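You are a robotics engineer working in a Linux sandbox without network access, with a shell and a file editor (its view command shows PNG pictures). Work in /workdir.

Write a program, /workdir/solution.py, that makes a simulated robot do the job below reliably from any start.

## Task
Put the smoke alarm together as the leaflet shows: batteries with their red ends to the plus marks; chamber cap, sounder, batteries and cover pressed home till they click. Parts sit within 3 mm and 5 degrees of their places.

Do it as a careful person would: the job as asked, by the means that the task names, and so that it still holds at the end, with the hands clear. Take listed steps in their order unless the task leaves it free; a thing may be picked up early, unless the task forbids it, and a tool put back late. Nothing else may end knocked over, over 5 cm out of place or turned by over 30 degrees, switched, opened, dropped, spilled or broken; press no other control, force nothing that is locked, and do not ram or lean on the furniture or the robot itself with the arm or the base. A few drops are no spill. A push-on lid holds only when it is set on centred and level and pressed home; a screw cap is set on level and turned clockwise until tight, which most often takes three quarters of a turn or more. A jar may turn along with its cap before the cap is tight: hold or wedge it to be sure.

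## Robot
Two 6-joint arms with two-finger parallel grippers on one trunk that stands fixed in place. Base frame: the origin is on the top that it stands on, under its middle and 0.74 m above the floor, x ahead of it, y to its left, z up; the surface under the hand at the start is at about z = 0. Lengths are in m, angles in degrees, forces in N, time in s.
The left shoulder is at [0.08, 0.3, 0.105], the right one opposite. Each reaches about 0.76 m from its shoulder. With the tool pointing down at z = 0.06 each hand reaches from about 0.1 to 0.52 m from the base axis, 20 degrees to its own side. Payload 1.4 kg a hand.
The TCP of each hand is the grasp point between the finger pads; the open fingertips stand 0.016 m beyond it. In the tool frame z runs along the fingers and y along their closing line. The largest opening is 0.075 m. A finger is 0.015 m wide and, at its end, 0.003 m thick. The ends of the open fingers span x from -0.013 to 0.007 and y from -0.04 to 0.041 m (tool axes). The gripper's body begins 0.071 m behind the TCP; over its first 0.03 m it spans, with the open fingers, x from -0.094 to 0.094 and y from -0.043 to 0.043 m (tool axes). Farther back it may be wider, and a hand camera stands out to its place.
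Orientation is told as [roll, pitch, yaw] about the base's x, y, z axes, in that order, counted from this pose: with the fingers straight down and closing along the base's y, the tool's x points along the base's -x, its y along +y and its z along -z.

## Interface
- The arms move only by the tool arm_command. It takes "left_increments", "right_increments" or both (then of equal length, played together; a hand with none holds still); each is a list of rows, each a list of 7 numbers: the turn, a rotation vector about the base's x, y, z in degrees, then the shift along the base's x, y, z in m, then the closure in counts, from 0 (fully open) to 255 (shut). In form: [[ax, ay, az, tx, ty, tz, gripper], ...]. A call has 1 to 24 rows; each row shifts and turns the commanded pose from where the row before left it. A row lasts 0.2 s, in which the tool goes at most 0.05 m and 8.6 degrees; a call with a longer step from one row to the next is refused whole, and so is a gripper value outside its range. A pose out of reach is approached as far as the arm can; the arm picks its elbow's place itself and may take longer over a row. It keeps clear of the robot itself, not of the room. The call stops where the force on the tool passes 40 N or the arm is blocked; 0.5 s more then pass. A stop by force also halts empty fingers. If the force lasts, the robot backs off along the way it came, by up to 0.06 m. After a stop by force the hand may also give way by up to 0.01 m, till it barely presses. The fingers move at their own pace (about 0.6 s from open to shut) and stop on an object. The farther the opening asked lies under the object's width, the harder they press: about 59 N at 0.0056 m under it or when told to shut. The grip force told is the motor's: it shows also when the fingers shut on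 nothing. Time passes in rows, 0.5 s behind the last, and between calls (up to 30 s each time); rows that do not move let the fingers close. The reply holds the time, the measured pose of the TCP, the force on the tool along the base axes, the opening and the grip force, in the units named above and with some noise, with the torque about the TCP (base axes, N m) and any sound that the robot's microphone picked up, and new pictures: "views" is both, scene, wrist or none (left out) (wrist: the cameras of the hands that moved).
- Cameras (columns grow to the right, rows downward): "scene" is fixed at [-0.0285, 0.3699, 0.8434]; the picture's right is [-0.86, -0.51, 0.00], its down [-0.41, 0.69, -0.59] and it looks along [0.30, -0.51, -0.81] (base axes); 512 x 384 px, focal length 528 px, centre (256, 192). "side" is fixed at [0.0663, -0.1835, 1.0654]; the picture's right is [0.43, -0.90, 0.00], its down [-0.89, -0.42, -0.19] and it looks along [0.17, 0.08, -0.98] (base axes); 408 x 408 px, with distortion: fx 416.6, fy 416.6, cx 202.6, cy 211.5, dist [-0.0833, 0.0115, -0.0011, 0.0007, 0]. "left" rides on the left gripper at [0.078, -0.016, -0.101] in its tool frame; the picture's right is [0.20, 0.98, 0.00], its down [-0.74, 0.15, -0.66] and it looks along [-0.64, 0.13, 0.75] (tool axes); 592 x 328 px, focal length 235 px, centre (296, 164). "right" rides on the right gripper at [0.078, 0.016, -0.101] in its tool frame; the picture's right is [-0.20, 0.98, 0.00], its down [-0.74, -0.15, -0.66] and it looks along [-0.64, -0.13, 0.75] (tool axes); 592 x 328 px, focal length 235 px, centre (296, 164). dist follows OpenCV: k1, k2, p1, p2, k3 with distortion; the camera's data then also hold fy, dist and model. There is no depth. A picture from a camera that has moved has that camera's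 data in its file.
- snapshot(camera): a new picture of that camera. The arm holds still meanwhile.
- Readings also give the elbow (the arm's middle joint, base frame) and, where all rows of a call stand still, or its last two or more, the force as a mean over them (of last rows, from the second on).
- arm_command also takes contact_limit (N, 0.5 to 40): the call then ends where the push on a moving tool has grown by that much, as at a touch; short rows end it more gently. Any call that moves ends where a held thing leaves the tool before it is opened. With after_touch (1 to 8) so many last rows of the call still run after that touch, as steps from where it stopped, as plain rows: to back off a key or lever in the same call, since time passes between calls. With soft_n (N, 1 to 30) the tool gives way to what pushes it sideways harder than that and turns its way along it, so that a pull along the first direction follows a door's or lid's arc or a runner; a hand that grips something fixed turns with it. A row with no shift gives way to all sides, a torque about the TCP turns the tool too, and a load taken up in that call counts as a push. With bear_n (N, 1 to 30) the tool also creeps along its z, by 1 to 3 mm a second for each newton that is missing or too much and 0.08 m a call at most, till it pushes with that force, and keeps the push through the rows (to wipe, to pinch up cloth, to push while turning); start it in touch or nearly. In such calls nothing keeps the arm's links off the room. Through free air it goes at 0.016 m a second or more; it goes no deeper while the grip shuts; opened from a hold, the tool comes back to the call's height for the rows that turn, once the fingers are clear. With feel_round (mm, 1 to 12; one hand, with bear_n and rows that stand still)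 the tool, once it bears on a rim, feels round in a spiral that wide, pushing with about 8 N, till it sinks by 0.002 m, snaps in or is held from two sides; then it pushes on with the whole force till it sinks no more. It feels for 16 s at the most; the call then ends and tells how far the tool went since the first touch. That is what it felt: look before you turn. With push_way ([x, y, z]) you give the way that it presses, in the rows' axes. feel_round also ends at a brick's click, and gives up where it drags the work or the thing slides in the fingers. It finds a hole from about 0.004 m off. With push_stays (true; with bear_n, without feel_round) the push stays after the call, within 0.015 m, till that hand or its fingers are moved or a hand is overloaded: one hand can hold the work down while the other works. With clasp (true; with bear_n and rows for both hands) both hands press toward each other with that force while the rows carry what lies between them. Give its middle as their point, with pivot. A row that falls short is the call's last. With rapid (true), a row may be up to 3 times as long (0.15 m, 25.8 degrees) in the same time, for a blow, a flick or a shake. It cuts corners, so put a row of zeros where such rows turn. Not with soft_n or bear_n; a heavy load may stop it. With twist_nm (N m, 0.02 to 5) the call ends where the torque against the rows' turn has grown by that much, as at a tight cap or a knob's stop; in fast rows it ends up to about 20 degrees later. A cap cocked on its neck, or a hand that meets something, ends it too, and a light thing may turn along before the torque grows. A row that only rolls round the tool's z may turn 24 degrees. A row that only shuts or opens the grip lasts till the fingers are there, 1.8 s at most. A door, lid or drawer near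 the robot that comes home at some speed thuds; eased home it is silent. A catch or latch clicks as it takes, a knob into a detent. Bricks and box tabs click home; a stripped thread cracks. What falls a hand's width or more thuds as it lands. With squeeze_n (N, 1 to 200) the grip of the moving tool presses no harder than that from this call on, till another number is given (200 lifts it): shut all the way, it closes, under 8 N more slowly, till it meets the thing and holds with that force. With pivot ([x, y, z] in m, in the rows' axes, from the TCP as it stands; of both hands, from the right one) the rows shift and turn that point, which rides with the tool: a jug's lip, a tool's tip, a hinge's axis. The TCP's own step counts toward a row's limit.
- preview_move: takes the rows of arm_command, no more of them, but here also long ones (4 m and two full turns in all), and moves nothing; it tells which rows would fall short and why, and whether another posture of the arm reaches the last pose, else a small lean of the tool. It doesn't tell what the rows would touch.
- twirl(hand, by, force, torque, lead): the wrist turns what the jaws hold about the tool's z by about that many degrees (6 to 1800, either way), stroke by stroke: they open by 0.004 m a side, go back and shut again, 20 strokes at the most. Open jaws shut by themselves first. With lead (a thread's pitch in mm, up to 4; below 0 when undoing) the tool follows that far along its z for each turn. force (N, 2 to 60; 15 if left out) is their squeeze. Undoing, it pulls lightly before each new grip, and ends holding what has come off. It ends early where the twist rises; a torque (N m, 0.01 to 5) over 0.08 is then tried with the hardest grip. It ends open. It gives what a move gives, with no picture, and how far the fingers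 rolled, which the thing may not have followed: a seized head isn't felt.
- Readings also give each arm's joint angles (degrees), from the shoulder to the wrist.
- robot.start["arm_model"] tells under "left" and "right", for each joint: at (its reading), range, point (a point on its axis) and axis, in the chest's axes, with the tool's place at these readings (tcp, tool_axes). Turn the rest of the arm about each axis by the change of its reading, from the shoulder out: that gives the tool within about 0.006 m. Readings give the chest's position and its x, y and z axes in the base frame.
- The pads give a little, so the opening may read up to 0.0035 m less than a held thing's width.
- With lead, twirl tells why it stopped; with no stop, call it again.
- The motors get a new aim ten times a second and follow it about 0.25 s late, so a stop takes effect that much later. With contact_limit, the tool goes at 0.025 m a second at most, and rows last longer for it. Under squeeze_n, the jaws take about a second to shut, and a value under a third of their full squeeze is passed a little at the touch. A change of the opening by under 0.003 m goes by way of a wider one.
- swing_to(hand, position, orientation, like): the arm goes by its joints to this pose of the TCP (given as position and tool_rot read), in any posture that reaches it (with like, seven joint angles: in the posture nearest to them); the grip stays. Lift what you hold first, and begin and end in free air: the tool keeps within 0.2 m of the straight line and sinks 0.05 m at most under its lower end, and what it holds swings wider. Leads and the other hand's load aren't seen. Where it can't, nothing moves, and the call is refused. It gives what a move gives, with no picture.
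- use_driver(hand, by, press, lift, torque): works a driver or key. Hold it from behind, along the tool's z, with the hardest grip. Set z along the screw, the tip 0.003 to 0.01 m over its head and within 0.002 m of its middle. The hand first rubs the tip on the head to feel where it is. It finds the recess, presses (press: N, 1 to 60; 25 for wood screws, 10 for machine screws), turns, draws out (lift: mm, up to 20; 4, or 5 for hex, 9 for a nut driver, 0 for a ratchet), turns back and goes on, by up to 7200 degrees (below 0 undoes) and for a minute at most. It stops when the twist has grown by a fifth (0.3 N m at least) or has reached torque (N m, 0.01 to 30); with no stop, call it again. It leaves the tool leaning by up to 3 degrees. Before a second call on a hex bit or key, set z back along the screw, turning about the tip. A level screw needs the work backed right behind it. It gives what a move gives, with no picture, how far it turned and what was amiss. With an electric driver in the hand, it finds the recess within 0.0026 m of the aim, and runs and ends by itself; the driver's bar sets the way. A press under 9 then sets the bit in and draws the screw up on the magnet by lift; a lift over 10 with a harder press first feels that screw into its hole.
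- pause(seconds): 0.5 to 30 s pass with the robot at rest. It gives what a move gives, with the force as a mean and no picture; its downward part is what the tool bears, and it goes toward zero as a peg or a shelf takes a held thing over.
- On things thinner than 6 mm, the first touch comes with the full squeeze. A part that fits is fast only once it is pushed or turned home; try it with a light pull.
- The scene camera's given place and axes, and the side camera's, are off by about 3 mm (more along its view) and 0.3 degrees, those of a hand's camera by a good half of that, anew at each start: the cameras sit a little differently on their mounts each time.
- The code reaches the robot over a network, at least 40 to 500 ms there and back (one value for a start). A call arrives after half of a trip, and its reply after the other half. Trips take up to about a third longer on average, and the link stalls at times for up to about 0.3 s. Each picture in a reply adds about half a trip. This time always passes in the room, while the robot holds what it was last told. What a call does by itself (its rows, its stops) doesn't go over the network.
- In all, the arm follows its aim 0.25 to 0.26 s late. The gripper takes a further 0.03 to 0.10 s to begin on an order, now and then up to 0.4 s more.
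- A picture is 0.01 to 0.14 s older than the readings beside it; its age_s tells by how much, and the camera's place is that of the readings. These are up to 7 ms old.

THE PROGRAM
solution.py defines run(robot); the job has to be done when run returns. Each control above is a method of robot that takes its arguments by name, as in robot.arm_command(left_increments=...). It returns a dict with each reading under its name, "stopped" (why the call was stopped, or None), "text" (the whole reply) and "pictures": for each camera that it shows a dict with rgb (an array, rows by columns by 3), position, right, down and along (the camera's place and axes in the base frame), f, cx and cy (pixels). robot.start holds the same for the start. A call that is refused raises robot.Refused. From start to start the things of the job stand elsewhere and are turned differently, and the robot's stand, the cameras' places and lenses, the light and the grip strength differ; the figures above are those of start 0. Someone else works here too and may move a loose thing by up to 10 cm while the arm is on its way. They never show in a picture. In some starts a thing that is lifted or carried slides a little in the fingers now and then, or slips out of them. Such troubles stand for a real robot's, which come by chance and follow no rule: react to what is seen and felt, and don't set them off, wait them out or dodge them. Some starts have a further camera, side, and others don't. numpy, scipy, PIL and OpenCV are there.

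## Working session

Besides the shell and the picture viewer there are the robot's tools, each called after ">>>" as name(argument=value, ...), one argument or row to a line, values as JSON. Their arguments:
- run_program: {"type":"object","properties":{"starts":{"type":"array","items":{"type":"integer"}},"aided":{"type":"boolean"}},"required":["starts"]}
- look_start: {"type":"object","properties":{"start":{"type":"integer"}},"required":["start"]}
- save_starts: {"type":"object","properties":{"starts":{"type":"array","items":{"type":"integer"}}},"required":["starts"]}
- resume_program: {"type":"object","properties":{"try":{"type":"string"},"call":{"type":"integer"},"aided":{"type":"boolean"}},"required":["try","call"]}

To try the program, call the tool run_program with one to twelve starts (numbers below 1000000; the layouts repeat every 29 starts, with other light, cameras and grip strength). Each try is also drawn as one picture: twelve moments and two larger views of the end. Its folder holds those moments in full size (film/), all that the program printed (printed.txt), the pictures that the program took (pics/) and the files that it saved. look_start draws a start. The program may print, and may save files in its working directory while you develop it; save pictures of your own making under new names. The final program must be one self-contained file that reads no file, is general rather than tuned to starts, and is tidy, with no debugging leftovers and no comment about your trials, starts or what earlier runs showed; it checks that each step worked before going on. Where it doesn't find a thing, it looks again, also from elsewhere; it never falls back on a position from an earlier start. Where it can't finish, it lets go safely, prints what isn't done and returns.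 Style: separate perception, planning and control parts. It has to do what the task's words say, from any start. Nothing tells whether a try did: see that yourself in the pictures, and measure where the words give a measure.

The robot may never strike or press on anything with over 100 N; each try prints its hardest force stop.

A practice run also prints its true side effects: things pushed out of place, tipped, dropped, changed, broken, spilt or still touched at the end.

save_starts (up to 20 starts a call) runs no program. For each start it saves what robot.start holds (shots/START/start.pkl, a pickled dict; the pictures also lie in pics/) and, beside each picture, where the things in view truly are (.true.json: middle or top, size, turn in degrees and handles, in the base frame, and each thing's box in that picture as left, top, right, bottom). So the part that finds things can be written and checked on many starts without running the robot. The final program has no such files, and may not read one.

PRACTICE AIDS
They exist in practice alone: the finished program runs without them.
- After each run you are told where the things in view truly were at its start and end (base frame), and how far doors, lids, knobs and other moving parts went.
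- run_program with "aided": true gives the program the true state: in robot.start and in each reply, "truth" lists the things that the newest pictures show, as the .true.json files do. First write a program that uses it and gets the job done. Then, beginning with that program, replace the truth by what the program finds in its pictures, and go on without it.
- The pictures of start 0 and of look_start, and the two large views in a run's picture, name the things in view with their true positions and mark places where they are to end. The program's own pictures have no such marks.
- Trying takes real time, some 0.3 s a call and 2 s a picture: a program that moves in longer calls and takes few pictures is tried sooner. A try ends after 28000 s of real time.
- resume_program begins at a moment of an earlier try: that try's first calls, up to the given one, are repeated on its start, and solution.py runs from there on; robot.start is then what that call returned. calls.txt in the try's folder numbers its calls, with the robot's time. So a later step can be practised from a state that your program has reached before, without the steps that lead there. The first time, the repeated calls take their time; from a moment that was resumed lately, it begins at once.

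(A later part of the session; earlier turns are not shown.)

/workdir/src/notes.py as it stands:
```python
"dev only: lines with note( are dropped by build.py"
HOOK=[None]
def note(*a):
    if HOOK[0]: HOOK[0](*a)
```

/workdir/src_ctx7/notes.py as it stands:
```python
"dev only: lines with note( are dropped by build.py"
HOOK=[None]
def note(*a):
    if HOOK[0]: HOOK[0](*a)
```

```bash
cd /workdir && cat src/d_planning.py
```

```text
from c_perception import *  # BUILD-DROP


# =============================================================================
# Planning
# =============================================================================

CRUISE = 58.0
NO_LOAD = np.zeros((0, 4))


class Item:
    """A loose thing and what is known of it.

    T is its pose, or None while that is unknown; doubt tells how far off that may be, and
    trust how well the pictures bear it out. Misses are places where it was sought in vain,
    failures are postures in which it could not be taken up or put in.
    """

    def __init__(self, thing):
        self.thing, self.T, self.trust, self.doubt = thing, None, 0.0, np.inf
        self.fitted, self.misses, self.failures = False, [], []

    def lose(self, last_pose):
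        self.T, self.trust = None, 0.0
        self.misses.append(last_pose)

    def seen(self, T, trust, doubt):
        if self.T is not None and self.thing.round:
            T = standing(*T[:2, 3], heading(self.T[:3, X]), T[Z, 3])
        self.T, self.trust, self.doubt = T, trust, doubt


class Bench:
    """What is known of the room."""

    def __init__(self, arms):
        self.arms, self.base, self.leaflet = arms, None, None
        self.items = [Item(part) for part, _, _ in STEPS] + [Item(BATTERY_REST)]

    def take_stock(self, views):
        """Brings the leaflet and the loose items up to date with new views."""
        views = [view.behind(ROBOT_FEET + placed(self.assembly().solids, self.base)) for view in views]
        if self.leaflet is None:
            self.leaflet = find_leaflet(views, self.base)
        else:
            near = [view for view in views if view.doubt(apply(self.leaflet, SHEET[:3, 3])) < 9]
            T, share = fit(near, LEAFLET, self.leaflet, (5, 5, 0.01, 0.01, 0.01, 1.5), (8, 5, 3, 2))
            self.leaflet = T if share > 0.7 else self.leaflet
        for view in views:
            self.match_up(view.behind([self.easel()]))

    def match_up(self, view):
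        """Pairs the things that a view shows with the loose items, moving those that were believed elsewhere."""
        loose = [item for item in self.items if not item.fitted and all(item is not arm.item for arm in self.arms)]
        due = [item for item in loose if item.T is not None and view.sees(apply(item.T, item.thing.corners)).mean() > 0.8]
        strays = []
        for thing, T, rating in find_things(view, self.base, [item.thing for item in loose]):
            doubt = view.doubt(T[:3, 3])
            near = [item for item in loose if item.thing is thing and item.T is not None
                    and distance(item.T, T) < 12 + doubt + item.doubt]
            if near:
                item = min(near, key=lambda item: distance(item.T, T))
                loose.remove(item)
                item.seen(T if doubt < item.doubt + 2 else item.T, max(rating, item.trust), min(doubt, item.doubt))
            else:
                strays.append((thing, T, rating, doubt))
        for item in set(due) & set(loose):
            item.trust -= 0.3
        for thing, T, rating, doubt in strays:
            item = min((item for item in loose if item.thing is thing), key=lambda item: item.trust)
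            if rating > item.trust and (doubt < 7 or all(distance(T, miss) > 20 for miss in item.misses)):
                loose.remove(item)
                item.seen(T, rating, doubt)

    def fitted(self):
        return [item for item in self.items if item.fitted]

    def assembly(self):
        """The base with all that has been fitted to it, as one thing."""
        members = [(BASE, np.eye(4))] + [(item.thing, inv(self.base) @ item.T) for item in self.fitted()]
        return Thing("alarm", [solid for thing, T in members for solid in placed(thing.solids, T)],
                     lambda eye: np.vstack([moved(thing.outline(apply(inv(T), eye)), T)
                                            for thing, T in members if thing in (BASE, CIRCUIT)]))

    def seat(self, host, place):
        return next((item.T for item in self.fitted() if item.thing is host), self.base) @ shift(*place)

    def easel(self):
        """The leaflet's easel, or all the room that it may take up while it has not been seen."""
        return ANY_EASEL.at(self.base) if self.leaflet is None else LEAFLET.solids[0].at(self.leaflet)

    def solids(self, without=None):
        """The base and all items."""
        return placed(BASE.solids, self.base) + [solid for item in self.items if item is not without and item.T is not None
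                                                 for solid in placed(item.thing.solids, item.T)]

    def clearance(self, arm, joints, opening=None, load=None, without=None):
        """The gap between an arm and everything else, with the other arm parked, for each row of joint angles."""
        opening = arm.opening if opening is None else opening
        centres, radii, links = arm.balls(joints, opening, load)
        gaps = centres[..., Z] - radii + np.where(radii < 12, 10, 0)
        for solid, margin in zip(placed(WALLS, self.base) + [self.easel()], (0, np.where(links < 2, -20, 0), 10)):
            gaps = np.minimum(gaps, solid.clearance(centres) - radii - margin)
        gaps, hand, big = np.minimum(gaps.min(-1), 2 * arm.body_room(joints, opening, load) - 3), links >= 2, radii > 11
        low, high = centres[..., hand, :].reshape(-1, 3).min(0) - 90, centres[..., hand, :].reshape(-1, 3).max(0) + 90
        for solids, balls in ((ROBOT_FEET, ~big), (self.solids(without), hand)):
            for solid in solids:
                if (solid.corners.max(0) > low).all() and (solid.corners.min(0) < high).all():
                    gaps = np.minimum(gaps, (solid.clearance(centres[..., balls, :]) - radii[balls]).min(-1))
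        other = next(other for other in self.arms if other is not arm)
        theirs, sizes, _ = other.balls(other.home, OPENING, NO_LOAD)
        apart = norm(centres[..., radii > 9, None, :] - theirs[sizes > 9], axis=-1) - radii[radii > 9, None] - sizes[sizes > 9]
        return np.minimum(gaps, apart.min((-1, -2)) - 20)


def load_balls(part, T):
    """Balls that cover the underside of a part at T, and points all over the rest of it."""
    grid = np.mgrid[-72:73:18, -72:73:18].reshape(2, -1).T
    inner = np.c_[grid, np.ones(len(grid))]
    inner = inner[np.min([solid.clearance(inner) for solid in part.solids], 0) < 0]
    hull = part.corners[ConvexHull(part.corners).vertices]
    points = np.vstack([hull[hull[:, Z] < 3], hull[hull[:, Z] >= 3][::3]])
    return np.vstack([np.c_[apply(T, inner + (0, 0, 9.5)), np.full(len(inner), 10.5)], np.c_[apply(T, points), np.zeros(len(points))]])


def between(start, end, step=2.5):
    count = int(np.abs((end - start) * (1, 1, 1, 0.7, 0.7, 0.35)).max() / step) + 1
    return start + (end - start) * np.linspace(0, 1, count + 1)[:, None]


def through(waypoints):
    return np.vstack([between(a, b, 0.5) for a, b in zip(waypoints, waypoints[1:])])


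def leaning(arm, tools, most=30):
    """Joint angles for tool poses, each leaning outward as little as brings it within reach."""
    tools = np.asarray(tools)
    across = turn(Z, heading(apply(tools, -np.array(TCP_OFFSET)) - shoulder(arm.side)))[..., :3, Y]
    joints = arm.solve(tools)
    for lean in range(3, most + 1, 3):
        short = joint_room(joints) <= 4
        if short.any():
            joints = np.where(short[..., None], arm.solve(nudged(tools, np.concatenate([0 * across, -lean * across], -1))), joints)
    return joints


def underside(arm, joints):
    """The height of the lowest point of the hand and its load."""
    centres, radii, links = arm.balls(joints)
    return (centres[..., Z] - radii)[..., links >= 2].min(-1)


def withdrawn(arm, joints, radii, height):
    """The joint angles with the hand brought between two radii and its underside up to the height, or None."""
    T = arm.tool_at(joints)
    way = (apply(T, -np.array(TCP_OFFSET)) - shoulder(arm.side)) * (1, 1, 0)
    T = shift(*way * (np.clip(norm(way), *radii) / norm(way) - 1)) @ T
    for _ in range(2):
        T = shift(z=max(0, height - underside(arm, joints))) @ T
        joints = leaning(arm, T)
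        if joint_room(joints) < 1:
            return None
    return joints


def drifts(bench, arm):
    """Steps aside that go with a rise, best first: none, unless that leads along the robot's body."""
    steps = np.vstack([(0, 0, 18)] + [ring_points(radius, 18, 8) for radius in (9, 20, 36)])
    paths = leaning(arm, pose(position=steps[:, None] * np.linspace(0, 1, 6)[:, None]) @ arm.tool)
    gaps = bench.clearance(arm, np.nan_to_num(paths))
    merit = np.minimum(np.nan_to_num(arm.body_room(paths)), 14).mean(1) - 0.04 * norm(steps[:, :2], axis=1)
    merit += np.minimum(gaps.min(1) - min(gaps[0, 0] - 1, 6), 0)
    return steps[np.argsort(-merit)[:5]] * (1, 1, 0)


def headroom(bench, arm, joints, margin, drift=(0, 0, 0)):
    """Waypoints from a posture upward, as far as it takes for the hand to be well clear."""
    rises = np.arange(0, 127, 6)
    column = leaning(arm, shift(*np.outer(drift[:2], np.minimum(rises / 18, 1)), rises) @ arm.tool_at(joints))
    column[0] = joints
    column = column[np.cumprod(np.r_[1, joint_room(column[1:]) > 1]) > 0]
    gaps = bench.clearance(arm, column)
    column, gaps = (array[np.cumprod(gaps > min(gaps[0] - 3, 3)) > 0] for array in (column, gaps))
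    merit = np.minimum(gaps, margin + 2) + np.minimum(underside(arm, column) - CRUISE, 0)
    return column[:np.argmax(merit > merit.max() - 1) + 1]


def crossings(bench, arm, ends, margin):
    """Sets of joint waypoints between two postures that lead over anything loose, the most direct first."""
    gaps, heights, known = bench.clearance(arm, ends), underside(arm, ends), {}

    def free(a, b):
        key = (a.tobytes(), b.tobytes())
        if key not in known:
            path = between(a, b)
            away = np.abs(path[:, None] - ends).max(-1)
            known[key] = ((underside(arm, path) >= np.minimum(CRUISE - 2, (heights - 2 + away).min(-1))).all()
                          and (bench.clearance(arm, path) >= np.minimum(margin, (gaps - 2 + 0.3 * away).min(-1))).all())
        return known[key]

    def way_out(joints, radii, height):
        via = withdrawn(arm, joints, radii, height)
        for corner in (joints, withdrawn(arm, joints, (0, 999), height), withdrawn(arm, joints, radii, 0)):
            if via is not None and corner is not None and free(joints, corner) and free(corner, via):
                return [corner, via]

    options = [((least, most), height) for least in (0, 170) for most in (999, 380, 320, 260, 210, 170)
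               for height in (0, 66, 80, 100, 125, 155)]
    for radii, height in sorted(options, key=lambda option: option[1] + max(0, 400 - option[0][1]) / 3 - option[0][0] / 99):
        out, back = way_out(ends[0], radii, height), way_out(ends[1], radii, height)
        if out and back:
            a, b = out[-1], back[-1]
            for corner in (a, np.r_[a[0], b[1:]], np.r_[b[0], a[1:]]):
                if free(a, corner) and free(corner, b):
                    yield out + [corner] + back[::-1]
    vias = np.random.default_rng(0).uniform((-40, -45, 60, 0, 90, -100), (110, 30, 150, 40, 90, 100), (400, 6))
    vias[:, 3] += 180 - vias[:, 1] - vias[:, 2] - 10
    vias = vias[joint_room(vias) > 3]
    vias = vias[bench.clearance(arm, vias) > margin]
    firsts, lasts = ([via for via in vias[np.argsort(norm(vias - end, axis=1))[:60]] if free(end, via)][:12] for end in ends)
    for a, b in sorted(((a, b) for a in firsts for b in lasts), key=lambda pair: norm(pair[0] - pair[1])):
        if free(a, b):
            yield [a, b]


def plan_routes(bench, arm, goal, margin, barred):
    """Routes from where the arm is to the goal, each as legs of joint waypoints: up, across and down.

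    None leads through a posture that is on the barred list by the time it is drawn.
    """
    def open_way(waypoints):
        return all(np.abs(through(waypoints) - posture).max(1).min() > 0.5 for posture in barred)

    down = headroom(bench, arm, goal, margin)[::-1]
    for drift in drifts(bench, arm):
        up = headroom(bench, arm, arm.joints, margin, drift)
        for vias in crossings(bench, arm, np.array([up[-1], down[0]]), margin):
            corners = [up[-1]] + vias + [down[0]]
            legs = [up] + [np.array(pair) for pair in zip(corners, corners[1:])] + [down]
            if open_way(np.vstack(legs)):
                yield [leg for leg in legs if np.abs(leg[0] - leg[-1]).max() > 0.05]
            if not open_way([arm.aim, *up]):
                break


def viewpoints(bench, arm, target, distances, margin):
    """Reachable joint angles from which the wrist camera sees the target clear of the fingers."""
    bearing = heading(target - shoulder(arm.side))
    grid = np.meshgrid(np.arange(-100, 101, 25), (-10, 0, 15, 30, 45), distances, (-25, 0, 25))
    spin, pitch, distance, aside = (axis.ravel() for axis in grid)
    R = turn(Z, bearing) @ turn(Y, -pitch) @ tool_down(spin)
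    sight = (arm.mount @ turn(Y, aside) @ turn(X, 14))[:, :3, Z]
    tools = pose(R[:, :3, :3], target) @ pose(position=-arm.mount[:3, 3] - distance[:, None] * sight)
    joints = arm.solve(tools)
    joints = joints[joint_room(joints) > 5]
    joints = joints[underside(arm, joints) > CRUISE]
    return joints[bench.clearance(arm, joints) > margin] if len(joints) else joints


def next_viewpoint(arm, options, target, visited):
    """The option that shows the target well and differs most from the postures visited."""
    cameras = arm.tool_at(options) @ arm.mount
    merit = -0.25 * np.abs(norm(cameras[:, :3, 3] - target, axis=1) - (190 if arm.sightings else 250))
    merit -= 0.5 * np.abs(apply(inv(cameras), target)[:, X])
    if visited:
        merit += norm((options[:, None] - visited) * (1, 1, 1, 1, 1, 0.5), axis=-1).min(1)
    else:
        merit -= 0.3 * np.abs(options[:, 5])
    return options[np.argmax(merit)]


def table_spots(bench):
    """Places all over the part of the table where loose things may lie."""
    spots = apply(bench.base, np.c_[scattered((-360, -560), (330, 560), 700), np.full(700, 8)])
    return spots[np.min([solid.clearance(spots) for solid in placed(BASE.solids, bench.base) + ROBOT_FEET + [bench.easel()]], 0) > 0]


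def in_sight(bench, arm, joints, spots):
    """Which spots the wrist camera shows well from a posture."""
    tool = arm.tool_at(joints)
    local = apply(inv(tool @ arm.mount), spots)
    blockers = placed(hand_solids(OPENING), tool) + [BASE.solids[0].at(bench.base), bench.easel()] + ROBOT_FEET
    return ((np.abs(local[:, :2]) < local[:, Z:] * (1.05, 0.55)).all(1) & (norm(local, axis=1) < 450)
            & ~hidden(apply(tool, arm.mount[:3, 3]), spots, blockers, 8))


def lookout(bench, arm, spots, weights):
    """The posture from which the wrist camera shows most of the weighted spots."""
    random = np.random.default_rng(len(spots))
    targets = spots[np.argsort(-weights * random.random(len(spots)) / (200 + norm(spots - shoulder(arm.side), axis=1)))[:6]]
    options = [joints for target in targets for joints in random.permutation(viewpoints(bench, arm, target, (220, 280, 350), 18))[:15]]
    if not options:
        raise Setback("there is no place left for the %s camera to look from" % arm.name)
    return max(options, key=lambda joints: weights @ in_sight(bench, arm, joints, spots))


def ease(bench, arm, item, tools, opening, slack=0):
    """How easily each tool pose is reached from above; -inf where it is out of the question."""
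    merit = np.full(len(tools), -np.inf)
    joints = arm.solve(tools)
    for rise, lean in ((0, 0), (15, 6), (CRUISE, 30)):
        chosen = np.flatnonzero(merit > -np.inf if rise else joint_room(joints) > 3 - slack)
        if len(chosen):
            above = leaning(arm, shift(z=rise) @ tools[chosen], lean)
            gaps = bench.clearance(arm, np.nan_to_num(above), opening, NO_LOAD, item)
            rating = (np.minimum(gaps, 7) + np.minimum(joint_room(joints[chosen]), 12) / 3 - 0.015 * np.abs(joints[chosen, 5])
                      + np.minimum(guard_room(np.nan_to_num(above), opening) - 16, 0))
            rating[(gaps < 1.5 - slack) | (joint_room(above) <= 3 - slack)] = -np.inf
            merit[chosen] = np.minimum(merit[chosen], rating) if rise else rating
    return merit


def best_spin(bench, arm, item, T, grip, rooms):
    """The merit, pose and opening with which a part at T is best taken up or let go."""
    best = (-np.inf, T, 0)
    for room in rooms:
        opening, poses = min(grip.span + room, OPENING), T @ item.thing.spins
        merits = ease(bench, arm, item, poses @ grip.T, opening) - (rooms[0] - room) / 3
        for failed in item.failures:
            merits -= 12 * np.exp(-(norm(arm.solve(poses @ grip.T) - failed, axis=1) / 15) ** 2)
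        k = np.argmax(np.nan_to_num(merits, nan=-np.inf))
        best = max(best, (merits[k], poses[k], opening), key=lambda choice: choice[0])
        if best[0] > 7:
            break
    return best


class Transfer:
    """A way for an arm to take an item from where it lies to a goal: its seat, or another place on the table."""

    def __init__(self, arm, item, grip, start, opening, merit, goal=None):
        self.arm, self.item, self.grip, self.start, self.opening = arm, item, grip, start, opening
        self.merit, self.goal, self.final = merit, goal, False


def plan_picks(bench, arm, item, T, rank):
    """The ways to take up an item that lies at T with grips up to a rank, best first."""
    picks = []
    for grip in item.thing.grips:
        if grip.rank <= rank:
            merit, start, opening = best_spin(bench, arm, item, T, grip, (24, 16, 10))
            picks += [Transfer(arm, item, grip, start, opening, merit - grip.cost)] * bool(merit > -np.inf)
    return sorted(picks, key=lambda pick: -pick.merit)


def still_possible(bench, plan):
    """Whether a planned pick can be made where the item has turned out to lie."""
    return ease(bench, plan.arm, plan.item, (plan.item.T @ plan.grip.T)[None], plan.opening, slack=2)[0] > -np.inf


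def plan_transfer(bench, picks, goal):
    """The best of the picks that also lets the item be put at the goal, or None."""
    best = None
    for pick in picks:
        if best is None or pick.merit + 11 > best.merit:
            merit, T, _ = best_spin(bench, pick.arm, pick.item, goal @ inv(pick.grip.swing), pick.grip, (7,))
            if merit > -np.inf and (best is None or pick.merit + merit > best.merit):
                best = Transfer(pick.arm, pick.item, pick.grip, pick.start, pick.opening, pick.merit + merit, T @ pick.grip.swing)
    return best


def free_spots(bench, arm, item, origin):
    """Places on the table near the base with room for an item, those best in the arm's reach and nearest the origin first."""
    x, y = (axis.ravel() for axis in np.meshgrid(np.arange(-280, 141, 35), np.arange(-420, 421, 35)))
    spots = apply(bench.base, np.c_[x, y, np.full(len(x), 3)])
    room = np.min([solid.clearance(spots) for solid in bench.solids(item) + ROBOT_FEET + [bench.easel()]], 0) - item.thing.radius
    cost = (np.abs(norm((spots - shoulder(arm.side))[:, :2], axis=1) - 300) + 0.4 * norm(spots - origin[:3, 3], axis=1)
            - 2 * np.minimum(room, 40))
    return [spot[:2] for spot, free in zip(spots[np.argsort(cost)], room[np.argsort(cost)]) if free > 15]


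def resting_places(bench, plan):
    """Poses in which a held part can be put down, the handiest first."""
    places = [plan.start] + [standing(*spot, yaw) for spot in free_spots(bench, plan.arm, plan.item, plan.start)[:5]
                             for yaw in ([0] if plan.item.thing.round else (0, 90, 180, 270))]
    choices = [best_spin(bench, plan.arm, plan.item, T @ inv(plan.grip.swing), plan.grip, (7,)) for T in places]
    return [T @ plan.grip.swing for merit, T, _ in sorted(choices, key=lambda choice: -min(choice[0], 9)) if merit > -np.inf]


def plan_relay(bench, arm, item, seat, least):
    """A transfer by either arm to a place from which the given arm can take the item to its seat.

    Both transfers must have more than the least merit.
    """
    for rank in (ROUGH, AWKWARD):
        picks = [pick for carrier in bench.arms for pick in plan_picks(bench, carrier, item, item.T, rank)]
        if any(pick.merit > 2 for pick in picks):
            break
    for pick in picks:
        pick.merit += 4 * (pick.arm is arm)
    picks = sorted(picks, key=lambda pick: -pick.merit)[:6]
    plans = []
    for spot in free_spots(bench, arm, item, item.T)[:30] if picks else []:
        for yaw in [0] if item.thing.round else range(0, 360, 45):
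            T = standing(*spot, yaw)
            first = plan_transfer(bench, picks, T)
            second = first and plan_transfer(bench, plan_picks(bench, arm, item, T, FINE)[:3], seat)
            if second and min(first.merit, second.merit) > least:
                plans.append((first.merit + second.merit, first))
        if len(plans) > 1:
            break
    return max(plans, key=lambda plan: plan[0])[1] if plans else None


def plan_next(bench, arm, item, seat):
    """The transfer that takes an item to its seat or, failing that, nearer to it; or None."""
    plan = plan_transfer(bench, plan_picks(bench, arm, item, item.T, FINE), seat)
    if plan is None:
        return plan_relay(bench, arm, item, seat, -np.inf)
    plan.final = True
    return plan.merit < 7 and plan_relay(bench, arm, item, seat, plan.merit + 6) or plan
```

```bash
cd /workdir && cat src/e_control.py
```

```text
from d_planning import *  # BUILD-DROP
from notes import note  # BUILD-DROP


# =============================================================================
# Control
# =============================================================================

# How far each joint stops short of its aim, moving down and moving up.
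LEADS = np.array([(-0.15, -0.62, -0.36, -0.33, -0.33, -0.36), (0.15, 0.48, 0.36, 0.33, 0.33, 0.3)])
# The joints' stiffness, in N mm for each degree.
STIFFNESS = np.radians([80, 80, 80, 10, 10, 10]) * 1000
# With the hand straight ahead the fingertips are closest to where they are read to be.
AHEAD = np.array([0, 20, 80, 80, 90, 0.0])


class Arm:
    """One arm: its calibration, and moves that make up for its joints' friction and softness."""

    def __init__(self, robot, name):
        self.robot, self.name, self.side = robot, name, SIDES[name]
        self.errors, self.stand, self.mount = np.zeros(11), np.eye(4), nominal_mount(self.side)
        self.sightings, self.calibrated, self.clicks = [], False, 0
        self.closure = 0
        self.read(robot.start)
        self.hold(None, None)
        self.home, self.aim, self.strain = self.joints, self.joints, np.zeros(6)

    def read(self, reply):
        rotation = Rotation.from_euler("xyz", reply[self.name + "_tool_rot"], degrees=True).as_matrix()
        self.joints = inverse(self.side, pose(rotation, 1000 * np.array(reply[self.name + "_position"])) @ DOWN)
        self.opening = 1000 * reply[self.name + "_opening"]
        self.pictures = reply.get("pictures")
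        self.force = np.array(reply[self.name + "_wrist_force"])  # BUILD-DROP
        self.clicks += any(text.startswith("heard") and ("snap" in text or "click" in text) for text in reply["text"].splitlines())

    @property
    def offsets(self):
        return self.errors[:6]

    def tool_at(self, joints):
        return self.stand @ forward(self.side, joints + self.offsets)

    @property
    def tool(self):
        return self.tool_at(self.joints)

    def solve(self, tool):
        return inverse(self.side, inv(self.stand) @ tool) - self.offsets

    def balls(self, joints, opening=None, load=None):
        centres, radii, links = body_balls(self.side, joints + self.offsets, self.opening if opening is None else opening,
                                           self.load if load is None else load)
        return apply(self.stand, centres), radii, links

    def body_room(self, joints, opening=None, load=None):
        """How far the hand and its load are from the robot's own body."""
        load = self.load if load is None else load
        rooms = foot_room(apply(self.tool_at(joints), load[:, :3])) - load[:, 3]
        return np.minimum(guard_room(joints, self.opening if opening is None else opening), rooms.min(-1, initial=99))

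    def solids(self):
        return placed(arm_solids(self.side, self.joints + self.offsets, self.opening), self.stand)

    def call(self, control, aims, **options):
        """Hands one of the robot's controls a row for each aim."""
        tools = forward(self.side, np.vstack([self.aim, aims]))
        rows = [[*map(float, step[3:]), *map(float, step[:3] / 1000), self.closure] for step in gap(tools[:-1], tools[1:])]
        try:
            return control(**{self.name + "_increments": rows}, **options)
        except self.robot.Refused as refusal:
            raise Setback("a move of the %s arm was refused: %s" % (self.name, refusal))

    def first_barred(self, path):
        """The first posture on a path that the robot would not let the arm take, or None."""
        weights = np.abs(np.diff(path, axis=0)).max(1) / np.clip(guard_room(path[1:], self.opening), 10, 60)
        aims = path[1:][np.searchsorted(np.cumsum(weights), np.linspace(0, 0.9999 * weights.sum(), 25)[1:])]
        short = re.search(r"row (\d+):", self.call(self.robot.preview_move, aims)["text"])
        note("barred", short and (int(short[1]), aims[int(short[1]) - 1], guard_room(aims[int(short[1]) - 1], self.opening)))
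        return short and aims[int(short[1]) - 1]

    def send(self, aims, **options):
        """Plays a row for each aim. Returns False if the arm was stopped on the way."""
        aims = np.clip(aims, JOINT_LOW + 0.2, JOINT_HIGH - 0.2)
        for first in range(0, len(aims), 24):
            batch = aims[first:first + 24]
            reply = self.call(self.robot.arm_command, batch, **options)
            self.read(reply)
            if reply["stopped"] or any("out of reach" in key for key in reply):
                self.aim, self.strain = self.joints, np.zeros(6)
                return False
            self.aim = batch[-1]
            if self.emptied:
                raise Setback("the %s slipped out of the fingers" % self.item.thing.name)
        return True

    def spaced(self, waypoints, stride):
        """Aims along the waypoints, at most a stride apart at the tool and closer at both ends."""
        path = through(waypoints)
        tools = forward(self.side, path)
        steps = gap(tools[:-1], tools[1:])
        cost = np.maximum(norm(steps[:, :3], axis=1) / stride, norm(steps[:, 3:], axis=1) / 7.5)
        rows = np.r_[0, np.cumsum(cost)]
        marks = np.linspace(0, rows[-1], int(rows[-1]) + 2)[1:]
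        if len(marks) > 1:
            marks = np.sort(np.r_[marks, marks[0] / 3, marks[-1] - marks[0] / 3])
        return np.transpose([np.interp(marks, rows, joint) for joint in path.T])

    def follow(self, legs):
        """Moves along legs of joint waypoints, slowing down at the end of each."""
        if legs:
            legs = [np.array(leg) for leg in legs]
            legs[-1][-1] += np.where(legs[-1][-1] > legs[-1][-2], LEADS[1], LEADS[0])
            legs[0][0], self.strain = self.aim, np.zeros(6)
            if not self.send(np.vstack([self.spaced(leg, 30) for leg in legs])):
                raise Setback("the %s arm was stopped on its way" % self.name)

    def shortfall(self, tool):
        """The joint motion that takes the tool to a pose, leaving alone what is near enough."""
        way = self.solve(tool) - self.joints
        if not np.isfinite(way).all():
            raise Setback("out of the %s arm's reach" % self.name)
        way[3:] *= np.abs(way[3:]) > 0.3
        slopes = jacobian(self.side, self.joints + self.offsets)[:3, :3]
        way[:3] += np.linalg.solve(slopes, gap(self.tool_at(self.joints + way), tool)[:3])
        way[:3] *= np.abs(way[:3]) * norm(slopes, axis=0) > 0.25
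        return way

    def step(self, tool, force=0, stride=10, **options):
        """One straight move toward a pose, pressing down with the force if the hand is held up.

        Each joint is aimed past its goal by what it lags and by what the force bends it.
        """
        way, here = self.shortfall(tool), self.tool
        lag = np.clip(self.aim - self.strain - self.joints, 2 * LEADS[0] - 0.3, 2 * LEADS[1] + 0.3) * (not force)
        line_step = gap(here, self.tool_at(self.joints + way))
        count = int(max(norm(line_step[:3]) / stride, norm(line_step[3:]) / 5)) + 1
        stations = self.solve(nudged(here, line_step * np.linspace(0, 1, count + 1)[:, None]))
        if not np.isfinite(stations).all():
            raise Setback("out of the %s arm's reach" % self.name)
        ways = np.where(way != 0, np.diff(stations, axis=0), 0)
        self.strain = -force * np.degrees(jacobian(self.side, self.joints + self.offsets)[Z]) / STIFFNESS
        aims = self.strain + stations[1:] + np.where(
            ways > 0, np.maximum(LEADS[1], lag), np.where(ways < 0, np.minimum(LEADS[0], lag), lag))
        if not self.send(np.vstack([self.spaced([self.aim, aims[0]], 8), aims[1:], aims[-1]]), **options):
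            raise Setback("the %s hand met something" % self.name)

    def settle(self, tool, tolerance=0.5, tries=6):
        for _ in range(tries):
            miss = gap(self.tool, tool)
            if max(norm(miss[:2]), abs(miss[2]) / 2, norm(miss[3:]) / 1.5) < tolerance:
                break
            self.step(tool)

    def grip(self, opening, **options):
        closure = int(np.clip(255 * (1 - opening / OPENING), 0, 255))
        if closure != self.closure:
            self.closure = closure
            self.send([self.aim] * 3, **options)

    def hold(self, item, T):
        """Notes that the hand holds an item, at T in the tool's frame."""
        self.item, self.held, self.load = item, T, load_balls(item.thing, T) if item else NO_LOAD
        self.width = self.opening

    @property
    def emptied(self):
        return self.item is not None and self.opening < self.width - 4

    def rest(self):
        """Stands still for a moment and takes new readings."""
        self.read(self.robot.pause(seconds=0.8))

    def look(self):
        for _ in range(4):
            before = self.joints
            self.send([self.aim], views="wrist")
            if np.abs(self.joints - before).max() < 0.4:
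                break
        return View(self.pictures[self.name], self.tool @ self.mount, placed(hand_solids(self.opening), self.tool))

    def anchor(self, camera):
        """Shifts the arm's model so that the camera is where it has been seen to be."""
        self.stand = camera @ inv(self.tool @ self.mount) @ self.stand

    def calibrate_mount(self, views):
        """Finds the camera's place on the hand from pictures of the open fingers."""
        views = [View(view.picture, self.mount) for view in views]
        fingers, share = fit(views, OPEN_FINGERS, np.eye(4), (2, 2, 2, 0.1, 0.1, 0.1), (9, 6, 4, 2.5, 2))
        if share > 0.5:
            self.mount = inv(fingers) @ self.mount

    def calibrate_joints(self, base, doubt):
        """Fits joint offsets, and a shift and tilt of the whole arm, to all sightings of the base.

        Returns the pose of the base, which may lie off the given one by about the doubt.
        """
        joints, seen = (np.array(column) for column in zip(*self.sightings))
        spreads = np.outer(norm(seen[:, :3, 3], axis=1) / 200, (0.6, 0.6, 0.6, 0.2, 0.2, 0.2))
        foot = shift(*shoulder(self.side))

        def misses(unknowns):
            self.errors = unknowns[:11]
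            self.stand = nudged(foot, np.r_[self.errors[6:], 0]) @ inv(foot)
            return np.r_[(gap(self.tool_at(joints) @ self.mount @ seen, base @ standing(*unknowns[11:])) / spreads).ravel(),
                         gap(self.tool_at(AHEAD), forward(self.side, AHEAD))[:2] / 3,
                         unknowns / (1, 2, 2, 4, 4, 4, 20, 20, 10, 0.8, 0.8, doubt, doubt, doubt / 5)]

        unknowns = least_squares(misses, np.r_[self.errors, 0, 0, 0], loss="soft_l1").x
        misses(unknowns)
        return base @ standing(*unknowns[11:])
```

```bash
cd /workdir && cat src/f_job.py; cat src/notes.py; cat tmp/dev_solution.py; cat devrun.py; cat build.py
```

```text
from e_control import *  # BUILD-DROP
from notes import note  # BUILD-DROP


# =============================================================================
# The job
# =============================================================================

# Where a part is tried until it goes in: off its seat along and across the camera's line of sight.
PROBES = ((0, 0), (0, 0), (1.5, 0), (-1.5, 0), (0, 1.5), (0, -1.5), (3, 0), (-3, 0))
ATTEMPTS = 24


class Job:
    def __init__(self, robot):
        self.robot, self.bench = robot, Bench([Arm(robot, name) for name in SIDES])
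        self.main = self.working = self.plan = None
        self.corrections = {name: np.eye(4) for name in robot.start["pictures"] if name not in SIDES}

    # ---- getting about

    def travel(self, arm, goal, onward=()):
        """Takes an arm to the goal by the first route that the robot allows, along with the postures that are to follow."""
        barred = []
        for legs in plan_routes(self.bench, arm, goal, 14 if arm.sightings else 22, barred):
            barred.append(arm.first_barred(through(np.vstack([arm.aim, *legs, goal, *onward]))))
            if barred[-1] is None:
                return arm.follow(legs)
            if len(barred) > 30 or np.abs(through([goal, goal, *onward]) - barred[-1]).max(1).min() < 1:
                break
        raise Blocked("there is no free way for the %s arm" % arm.name)

    def draw_in(self, arm):
        """Pulls a hand straight back toward its shoulder, through room that the arm already takes up."""
        reach = turn(Z, arm.side * arm.joints[0]) @ shift(150, 0, 150) @ tool_down(0, 0)
        arm.follow([[arm.joints, np.r_[arm.solve(shift(*shoulder(arm.side)[:2]) @ reach)[:5], arm.joints[5]]]])
        arm.home = arm.joints

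    def park(self, arm):
        """Folds an arm up where it is in the least way."""
        bearing, radius = (axis.ravel() for axis in np.meshgrid(np.arange(-45, 46, 15), (170, 200, 230)))
        tools = shift(*shoulder(arm.side)[:2]) @ turn(Z, arm.side * bearing) @ shift(radius - 44, 0, 130) @ DOWN
        joints = arm.solve(tools)
        merit = np.minimum(self.bench.clearance(arm, joints), 30) - 0.1 * np.abs(bearing + 15) - 0.02 * radius
        self.travel(arm, joints[np.argmax(np.where(joint_room(joints) > 3, merit, -999))])
        arm.home = arm.joints

    def hand_over(self, arm):
        """Makes room for an arm by parking the other, and calibrates it before its first use."""
        if self.working not in (None, arm):
            self.park(self.working)
        self.working = arm
        if not arm.calibrated:
            self.bench.take_stock(self.calibrate(arm))

    # ---- looking

    def fixed_views(self, pictures=None):
        """A view from each fixed camera: of the given pictures, or of new ones."""
        blockers = ROBOT_FEET + [solid for arm in self.bench.arms for solid in arm.solids()]
        views = [View((pictures or self.robot.snapshot(camera=name)["pictures"])[name]) for name in self.corrections]
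        return [View(view.picture, correction @ view.T, blockers) for view, correction in zip(views, self.corrections.values())]

    def wrist_view(self, arm):
        others = [solid for other in self.bench.arms if other is not arm for solid in other.solids()]
        return arm.look().behind(arm.solids()[:1] + others)

    def glimpse_base(self):
        """Looks for the base by turning the hand cameras about."""
        for spin in (0, -45, 45, -90, 90):
            for arm in self.bench.arms:
                arm.follow([[arm.joints, np.r_[arm.joints[:5], spin]]])
                base = glimpse_base(self.wrist_view(arm))
                arm.follow([[arm.joints, arm.home]])
                if base is not None:
                    return base
        raise Setback("the base of the alarm cannot be seen")

    def calibrate(self, arm):
        """Looks at the base from several sides to learn where the hand and its camera truly are.

        The main arm thereby also tells where the base is. Returns the views.
        """
        bench, views, visited = self.bench, [], []
        doubt = 15 if arm is self.main else 0.01
        arm.grip(OPENING)
        while len(arm.sightings) < 4 or not views:
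            target = apply(bench.base, (0, 0, FLOOR))
            options = viewpoints(bench, arm, target, (190, 230, 280, 350, 450), 15 if arm.sightings else 30)
            if len(views) > 8 or not len(options):
                raise Setback("the %s camera cannot make out the base" % arm.name)
            self.travel(arm, next_viewpoint(arm, options, target, visited))
            views.append(self.wrist_view(arm))
            visited.append(arm.joints)
            camera = sight(views[-1], bench.assembly(), bench.base, 8 if arm.sightings else 25)
            if camera is not None:
                arm.sightings.append((arm.joints, inv(camera) @ bench.base))
                bench.base = arm.calibrate_joints(bench.base, doubt)
        arm.calibrate_mount(views)
        bench.base, arm.calibrated = arm.calibrate_joints(bench.base, doubt), True
        note("calibrated", arm.name, arm.errors, bench.base[:2, 3], heading(bench.base[:3, X]))
        return [view.seen_from(arm.tool_at(joints) @ arm.mount) for view, joints in zip(views, visited)]

    def seek(self, item):
        """Looks for an item with all cameras, from ever new places, until it shows."""
        bench, spots = self.bench, table_spots(self.bench)
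        weights = 1 + sum(30 * np.exp(-(norm((spots - miss[:3, 3])[:, :2], axis=1) / 130) ** 2) for miss in item.misses[-1:]) + 0 * spots[:, X]
        arms = sorted(bench.arms, key=lambda arm: arm is not self.working)
        bench.take_stock(self.fixed_views())
        for arm in [arms[0]] * 4 + [arms[1]] * 3:
            if item.T is None:
                self.hand_over(arm)
            if item.T is None:
                arm.grip(OPENING)
                self.travel(arm, lookout(bench, arm, spots, weights))
                bench.take_stock([self.wrist_view(arm)] + self.fixed_views())
                weights = weights * np.where(in_sight(bench, arm, arm.joints, spots), 0.05, 1)
                note("stock", "seek")
        if item.T is None:
            raise Setback("the %s cannot be found" % item.thing.name)

    def close_look(self, item, view, doubt):
        """Corrects the pose of a loose part from a view at close range."""
        T, share = locate(view.behind(self.bench.solids(item)), item.thing, item.T, doubt)
        note("look", item, view, T, share)
        if share < 0.45:
            item.lose(item.T)
            self.bench.take_stock([view])
            raise Surprise("the %s is not where it was" % item.thing.name)
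        item.T, item.doubt = T, 3

    def check_hold(self, arm, view):
        """Measures how the part sits in the fingers."""
        T, share = locate_held(View(view.picture, arm.mount, hand_solids(arm.opening)), arm.item.thing, arm.held)
        note("hold", arm, view, T, share)
        if share > 0.65:
            arm.hold(arm.item, T)

    def take_bearings(self, arm):
        """Ties the arm's model to the base as the camera sees it, and checks on what the hand holds."""
        view = arm.look()
        if arm.item:
            self.check_hold(arm, view)
            view = view.behind(placed(arm.item.thing.solids, arm.tool @ arm.held))
        camera = sight(view, self.bench.assembly(), self.bench.base, 3)
        note("bearings", arm, view, camera)
        if camera is None:
            return view
        arm.anchor(camera)
        return view.seen_from(camera)

    # ---- handling parts

    def pick(self, plan):
        arm, item, part, grip = plan.arm, plan.item, plan.item.thing, plan.grip
        item.T = plan.start
        arm.grip(plan.opening)
        descent = leaning(arm, shift(z=np.linspace(CRUISE + 4 - grip.tips[Z], -1, 5)) @ item.T @ grip.T)
        self.travel(arm, descent[0], descent[1:])
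        view = self.wrist_view(arm)
        item.doubt += 5
        self.bench.take_stock([view])
        note("stock", "hover")
        if distance(item.T, plan.start) > 30 or norm(gap(item.T, plan.start)[3:]) > 30:
            raise Surprise("the %s lies otherwise than thought" % part.name)
        self.close_look(item, view, 10)
        if not still_possible(self.bench, plan):
            raise Surprise("there is no room for the hand at the %s" % part.name)
        arm.step(arm.tool_at(leaning(arm, shift(z=part.height + 6 - grip.tips[Z]) @ item.T @ grip.T)))
        self.close_look(item, arm.look(), 3)
        arm.step(shift(z=2) @ item.T @ grip.T)
        self.close_look(item, arm.look(), 1.5)
        arm.settle(item.T @ grip.T, 0.7)
        arm.grip(0)
        if abs(arm.opening + 1.6 - grip.width) > 2.5:
            raise Setback("the hand missed the %s" % part.name)
        plan.start, item.T = item.T @ grip.swing, None
        arm.hold(item, inv(arm.tool) @ plan.start)
        arm.step(arm.tool_at(leaning(arm, shift(*drifts(self.bench, arm)[0] + (0, 0, 18)) @ arm.tool)))
        self.check_hold(arm, arm.look())

    def release(self, plan):
        arm, item = plan.arm, plan.item
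        item.T, item.trust, item.doubt = arm.tool @ arm.held, 0.9, 6
        arm.hold(None, None)
        arm.grip(min(plan.grip.width + 7, OPENING))
        arm.step(arm.tool_at(leaning(arm, shift(z=item.thing.height + 12 - plan.grip.tips[Z]) @ arm.tool)))

    def height(self, arm, goal):
        return (inv(goal) @ arm.tool @ arm.held)[Z, 3]

    def lower(self, arm, goal, last):
        """Lowers the held part over a goal until it rests on something or is down to the last height."""
        stalls = 0
        while stalls < 2 and self.height(arm, goal) > last:
            before = self.height(arm, goal)
            arm.step(shift(z=before - 2.5) @ goal @ inv(arm.held), force=2 * stalls)
            stalls = stalls + 1 if before - self.height(arm, goal) < 0.7 else 0
            note("lower", arm, goal)

    def press(self, arm, seat):
        """Presses ever harder until there has been a click, and then once more."""
        for force in range(6, 35, 4):
            clicked = arm.clicks
            arm.step(shift(z=self.height(arm, seat) - 1) @ seat @ inv(arm.held), force=force)
            note("press %d" % force, arm, seat)
            if clicked:
                break
        arm.step(arm.tool, force=1)

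    def set_down(self, plan, goal):
        arm = plan.arm
        self.travel(arm, leaning(arm, shift(z=14) @ goal @ inv(arm.held)))
        self.check_hold(arm, arm.look())
        self.lower(arm, goal, -12)
        self.release(plan)
        plan.item.T = upright(goal)

    def put_aside(self, plan):
        """Puts a held part down where there is room for it or, with no way there, on what is under it."""
        arm = plan.arm
        for goal in resting_places(self.bench, plan)[:4]:
            with suppress(Blocked):
                return self.set_down(plan, goal)
        self.lower(arm, shift(z=-(arm.tool @ arm.held)[Z, 3]) @ arm.tool @ arm.held, -12)
        self.release(plan)

    def insert(self, plan):
        arm, item, part, seat = plan.arm, plan.item, plan.item.thing, plan.goal
        hovers = leaning(arm, shift(z=np.arange(part.lead_in + 12, 95, 4)) @ seat @ inv(arm.held))
        self.travel(arm, hovers[np.argmax(self.bench.clearance(arm, hovers) > 7)])
        self.take_bearings(arm)
        arm.clicks = 0
        for aside in PROBES:
            goal = shift(*apply(turn(Z, heading(arm.tool[:3, X])), (*aside, 0))) @ seat
            arm.step(shift(z=part.lead_in + 4) @ goal @ inv(arm.held))
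            self.take_bearings(arm)
            arm.settle(shift(z=part.lead_in + 2) @ goal @ inv(arm.held), 0.4, 3)
            self.lower(arm, goal, -6 if part.clicks else 2)
            self.take_bearings(arm)
            if part.clicks and (arm.clicks or self.height(arm, seat) < part.catch):
                self.press(arm, seat)
                self.take_bearings(arm)
            note("seated", arm, seat)
            if arm.clicks if part.clicks else self.height(arm, seat) < part.catch:
                break
        else:
            raise Setback("the %s does not go in" % part.name)
        self.release(plan)
        self.confirm(arm, item, seat)

    def confirm(self, arm, item, seat):
        """Counts a part as fitted if the camera shows it in its place, or if it has clicked and does not show out of place."""
        part = item.thing
        for rise in (0, 25):
            if rise:
                arm.step(arm.tool_at(leaning(arm, shift(z=rise) @ arm.tool)))
            item.T, item.fitted = seat, True
            view = self.take_bearings(arm)
            T, share = locate_seated(view, part, seat)
            note("look", item, view, T, share)
            if share > 0.42 and distance(T, seat) < 5 and norm(gap(T, seat)[3:]) < 4:
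                item.T = T if part is CIRCUIT else seat
                return
        if share > 0.42 or not part.clicks:
            item.fitted = False
            self.close_look(item, view, 8)
            raise Setback("the %s does not sit in its place" % part.name)

    def recover(self):
        """After a setback: puts down a part that is held, and opens a hand that holds nothing."""
        plan = self.plan
        if plan is None:
            return
        arm = plan.arm
        arm.rest()
        if arm.emptied:
            plan.item.lose(arm.tool @ arm.held)
            arm.hold(None, None)
        if arm.item:
            self.put_aside(plan)
        if arm.closure == 255:
            arm.grip(plan.opening)
        self.plan = None

    # ---- the steps

    def prepare(self):
        """Draws the arms in, finds the base and the other things, and calibrates the arm that is nearer to the base."""
        bench, earlier = self.bench, self.fixed_views(self.robot.start["pictures"])
        for arm in bench.arms:
            self.draw_in(arm)
        views = self.fixed_views()
        told = [find_base(pair) for pair in zip(earlier, views)]
        bench.base = next((base for base in told if base is not None), None)
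        if bench.base is None:
            bench.base = self.glimpse_base()
        bench.leaflet = find_leaflet(views, bench.base)
        self.main = self.working = min(bench.arms, key=lambda arm: norm(shoulder(arm.side) - bench.base[:3, 3]))
        close_views = self.persist(lambda: self.calibrate(self.main), 4, "the arm could not be calibrated")
        for name, base in zip(self.corrections, told):
            if base is not None:
                self.corrections[name] = shift(*(bench.base - base)[:3, 3])
        bench.take_stock([View(view.picture, correction @ view.T, view.blockers)
                          for view, correction in zip(views, self.corrections.values())] + close_views)
        note("stock", "first")

    def advance(self, part, seat):
        """Takes a part to its seat or nearer to it. Returns whether it has been fitted."""
        self.recover()
        item = min((item for item in self.bench.items if item.thing is part and not item.fitted),
                   key=lambda item: np.inf if item.T is None else distance(item.T, seat))
        if item.T is None:
            self.seek(item)
        plan = plan_next(self.bench, self.main, item, seat)
        if plan is None:
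            item.lose(item.T)
            raise Setback("the %s seems to be out of reach" % part.name)
        if not plan.arm.calibrated:
            self.hand_over(plan.arm)
            return False
        self.hand_over(plan.arm)
        self.plan = plan
        note("plan", plan)
        try:
            self.pick(plan)
            if plan.final:
                self.insert(plan)
            else:
                self.set_down(plan, plan.goal)
        except Setback as setback:
            if not isinstance(setback, Surprise):
                item.failures.append(plan.arm.solve((plan.goal if plan.arm.item else plan.start) @ plan.grip.T))
            raise
        self.plan = None
        return item.fitted

    def persist(self, action, attempts, complaint):
        """Repeats an action, whatever goes wrong in it, until it gives a result."""
        for _ in range(attempts):
            try:
                result = action()
                if result:
                    return result
            except Exception as trouble:
                print("Setback: %s." % trouble)
                note("Setback:", trouble, "" if isinstance(trouble, Setback) else __import__("traceback").format_exc())
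        raise Setback(complaint)

    def install(self, part, host, place):
        count, seat = len(self.bench.fitted()), self.bench.seat(host, place)
        self.persist(lambda: len(self.bench.fitted()) > count or self.advance(part, seat),
                     ATTEMPTS, "the %s could not be fitted" % part.name)

    def withdraw(self):
        """Lets go of whatever is held and takes the hand clear."""
        self.recover()
        if self.working:
            self.park(self.working)
        return True

    def finish(self):
        try:
            self.persist(self.withdraw, 4, "the hand could not be taken clear")
        except Setback as setback:
            print("Stopped: %s." % setback)
            for arm in self.bench.arms:
                arm.grip(min(arm.opening + 10, OPENING))


def run(robot):
    job = Job(robot)
    try:
        job.prepare()
        for step in STEPS:
            job.install(*step)
        print("The smoke alarm is assembled.")
    except Setback as setback:
        left = [part.name for part, _, _ in STEPS[len(job.bench.fitted()):]]
        print("Stopped: %s. Not fitted: %s." % (setback, ", ".join(left)))
    finally:
        job.finish()
"dev only: lines with note( are dropped by build.py"
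HOOK=[None]
def note(*a):
    if HOOK[0]: HOOK[0](*a)
import sys,os; sys.path.insert(0,'/workdir')
from devrun import *
import f_job
def run(robot):
    s=int(os.getcwd().split('start')[-1])
    if 200<=s<300: f_job.find_base=lambda views: None
    drive(robot,None,('side',) if 100<=s<200 else ())
"dev: logging proxy + truth helpers (truth is used for logging only)"
import sys;sys.path.insert(0,'/workdir/src');sys.path.insert(0,'/workdir')
from dv import *
from f_job import *
import traceback
LOG=[]
TXT=open('dev.txt','w')
def say(*a): print(*a,file=TXT,flush=True)
class Proxy:
    def __init__(s,r,drop=()):
        s.r=r;s.start=dict(r.start);s.Refused=r.Refused;s.last=r.start;s.n=0;s.truth=r.start.get('truth');s.t=0
        s.start['pictures']={k:v for k,v in (r.start.get('pictures') or {}).items() if k not in drop}
    def __getattr__(s,name):
        def f(**k):
            s.n+=1
            d=getattr(s.r,name)(**k);s.t=d.get('t',s.t)
            if d.get('truth'): s.truth=d['truth']
            ex=[l for l in d['text'].split('\n') if l.strip() and not l.startswith(('left_','right_','chest','t:','stops so far')) and 'joints allow' not in l]
            if name!='snapshot' and (ex or d['stopped']) and not d['text'].startswith('every'): say('   !',s.n,name,d.get('stopped'),ex)
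            return d
        return f
def dump(): pickle.dump(LOG,open('log.pkl','wb'))
import notes
ALL=dict(NAMES);ALL['battery rest']=BATTERY_REST
def hook(R,job):
    def near(th,T):
        c=[t for t in (R.truth or []) if ALL.get(t['name']) is th]
        return min(c,key=lambda t:norm(1000*np.array(t['centre'])-T[:3,3])) if c else None
    def tr(th,T):
        t=near(th,T)
        return 'true %s yaw %s tilt %s'%(apply(inv(job.bench.base),1000*np.array(t['centre'])).round(1),t['yaw'],t['tilt']) if t else ''
    def stock():
        o=[]
        for it in job.bench.items:
            if it.fitted: continue
            nm=it.thing.name.split()[-1]
            if it.T is None: o.append(nm+':None');continue
            t=near(it.thing,it.T)
            e='%d'%norm(1000*np.array(t['centre'][:2])-it.T[:2,3]) if t else '?'
            if t and not it.thing.round and it.thing is not BATTERY_REST: e+='/%d'%wrapped(t['yaw']+90-heading(it.T[:3,0]))
            o.append('%s:%s(t%.1f,d%.0f)'%(nm,e,it.trust,it.doubt))
        t=[t for t in (R.truth or []) if t['name']=='leaflet']
        L=job.bench.leaflet
        o.append('leaflet:'+('None' if L is None else '%d'%norm(1000*np.array(t[0]['centre'][:2])-L[:2,3]) if t else '?'))
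        return ' '.join(o)
    def keep(tag,name,v,T,**k): LOG.append(dict(tag=tag,name=name,pic=v.picture,C=v.T,blockers=[(s.corners.astype(np.float32),s.planes.astype(np.float32)) for s in v.blockers],T=T,n=R.n,base=job.bench.base,fitted=[(i.thing.name,i.T) for i in job.bench.fitted()],truth=R.truth,**k))
    def f(tag,*a):
        if tag=='look':
            it,v,T,sh=a;say(R.n,'look',it.thing.name,gap(it.T,T),'%.2f'%sh,tr(it.thing,T) if it.fitted else '');keep(tag,it.thing.name,v,T,guess=it.T,share=sh,seated=it.fitted)
        elif tag=='hold':
            arm,v,T,sh=a;say(R.n,' hold',gap(arm.held,T),'%.2f'%sh,'at',T[:3,3],'open %.1f'%arm.opening,tr(arm.item.thing,arm.tool@T));keep(tag,arm.item.thing.name,v,T,guess=arm.held,mount=arm.mount,opening=arm.opening,share=sh)
        elif tag=='bearings':
            arm,v,C=a;say(R.n,' bearings',None if C is None else gap(arm.tool,C@inv(arm.mount)));keep(tag,arm.item and arm.item.thing.name,v,C)
        elif tag=='stock':
            say(R.n,'stock',a[0],stock())
            for v in a[1:]: keep('stock',a[0],v,None)
        elif tag=='barred':
            if a[0]: say(R.n,'barred',a[0])
        elif tag=='plan':
            p=a[0];B=inv(job.bench.base);say(R.n,'t=%.0f cpu=%.0f'%(R.t,time.process_time()),'PLAN',p.arm.name,p.item.thing.name,'final' if p.final else 'RELAY','from',apply(B,p.start[:3,3]).round(),'to',apply(B,p.goal[:3,3]).round(),'merit %.1f open %d tips'%(p.merit,p.opening),p.grip.tips,'cost',p.grip.cost)
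        elif len(a)==2 and isinstance(a[0],Arm):
            arm,goal=a;B=inv(job.bench.base);P=B@arm.tool@arm.held;G=B@goal;say(R.n,'  ',tag,gap(G,P),'F',arm.force)
        else: say(R.n,tag,*a)
    notes.HOOK[0]=f
import b_things,io
THINGS={k:v for k,v in vars(b_things).items() if isinstance(v,Thing)}
def checkpoint(job,R,extra=None):
    class P(pickle.Pickler):
        def persistent_id(s,o):
            if o is R: return 'R'
            if isinstance(o,Thing): return next((k for k,v in THINGS.items() if v is o),None)
    for a in job.bench.arms: a.pictures=None
    P(open(f'state_{R.n}.pkl','wb')).dump((job,extra,list(R.start['pictures'])));say('checkpoint',R.n)
def restore(path,R):
    class U(pickle.Unpickler):
        def persistent_load(s,k): return R if k=='R' else THINGS[k]
    job,extra,cams=U(open('/workdir/runs/'+path,'rb')).load()
    R.n=int(path.split('_')[-1][:-4]);R.start['pictures']=dict.fromkeys(cams);return job,extra
def report(job,R):
    t=R.snapshot(camera='scene').get('truth') or []
    say('TRUE',*['%s%s y%d t%d z%s;'%(x['name'].split()[-1],apply(inv(job.bench.base),1000*np.array(x['centre'])).round(),x['yaw'],x['tilt'],np.round(1000*np.array(x['foot_top_z']))) for x in t if x['name'] in NAMES and norm(1000*np.array(x['centre'])[:2]-job.bench.base[:2,3])<80])
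def drive(robot,resume=None,drop=()):
    R=Proxy(robot,drop);job=None
    try:
        if resume: job,k0=restore(resume,R);hook(R,job)
        else: job=Job(R);hook(R,job);k0=0;job.prepare()
        for k,st in list(enumerate(STEPS))[k0:]:
            k==7 and report(job,R);checkpoint(job,R,k);say('=====',st[0].name);job.install(*st)
        say('DONE')
    except Exception: say(traceback.format_exc());print('FAILED',traceback.format_exc().splitlines()[-1])
    try: job.finish();report(job,R);say('END calls',R.n,'t',R.t,'cpu',time.process_time())
    except Exception: say(traceback.format_exc())
    finally: dump()
"concatenates src into one file: python3 build.py [out]"
import sys,glob,re
out=[]
for f in sorted(glob.glob('/workdir/src/[a-f]_*.py')):
    lines=[l for l in open(f).read().split('\n') if 'BUILD-DROP' not in l and not l.strip().startswith('note(')]
    out.append('\n'.join(lines).strip('\n'))
text='\n\n\n'.join(out)+'\n'
compile(text,'solution','exec')
open(sys.argv[1] if len(sys.argv)>1 else '/workdir/solution.py','w').write(text)
print(len(text.split('\n')),'lines; longest',max(map(len,text.split('\n'))))
```

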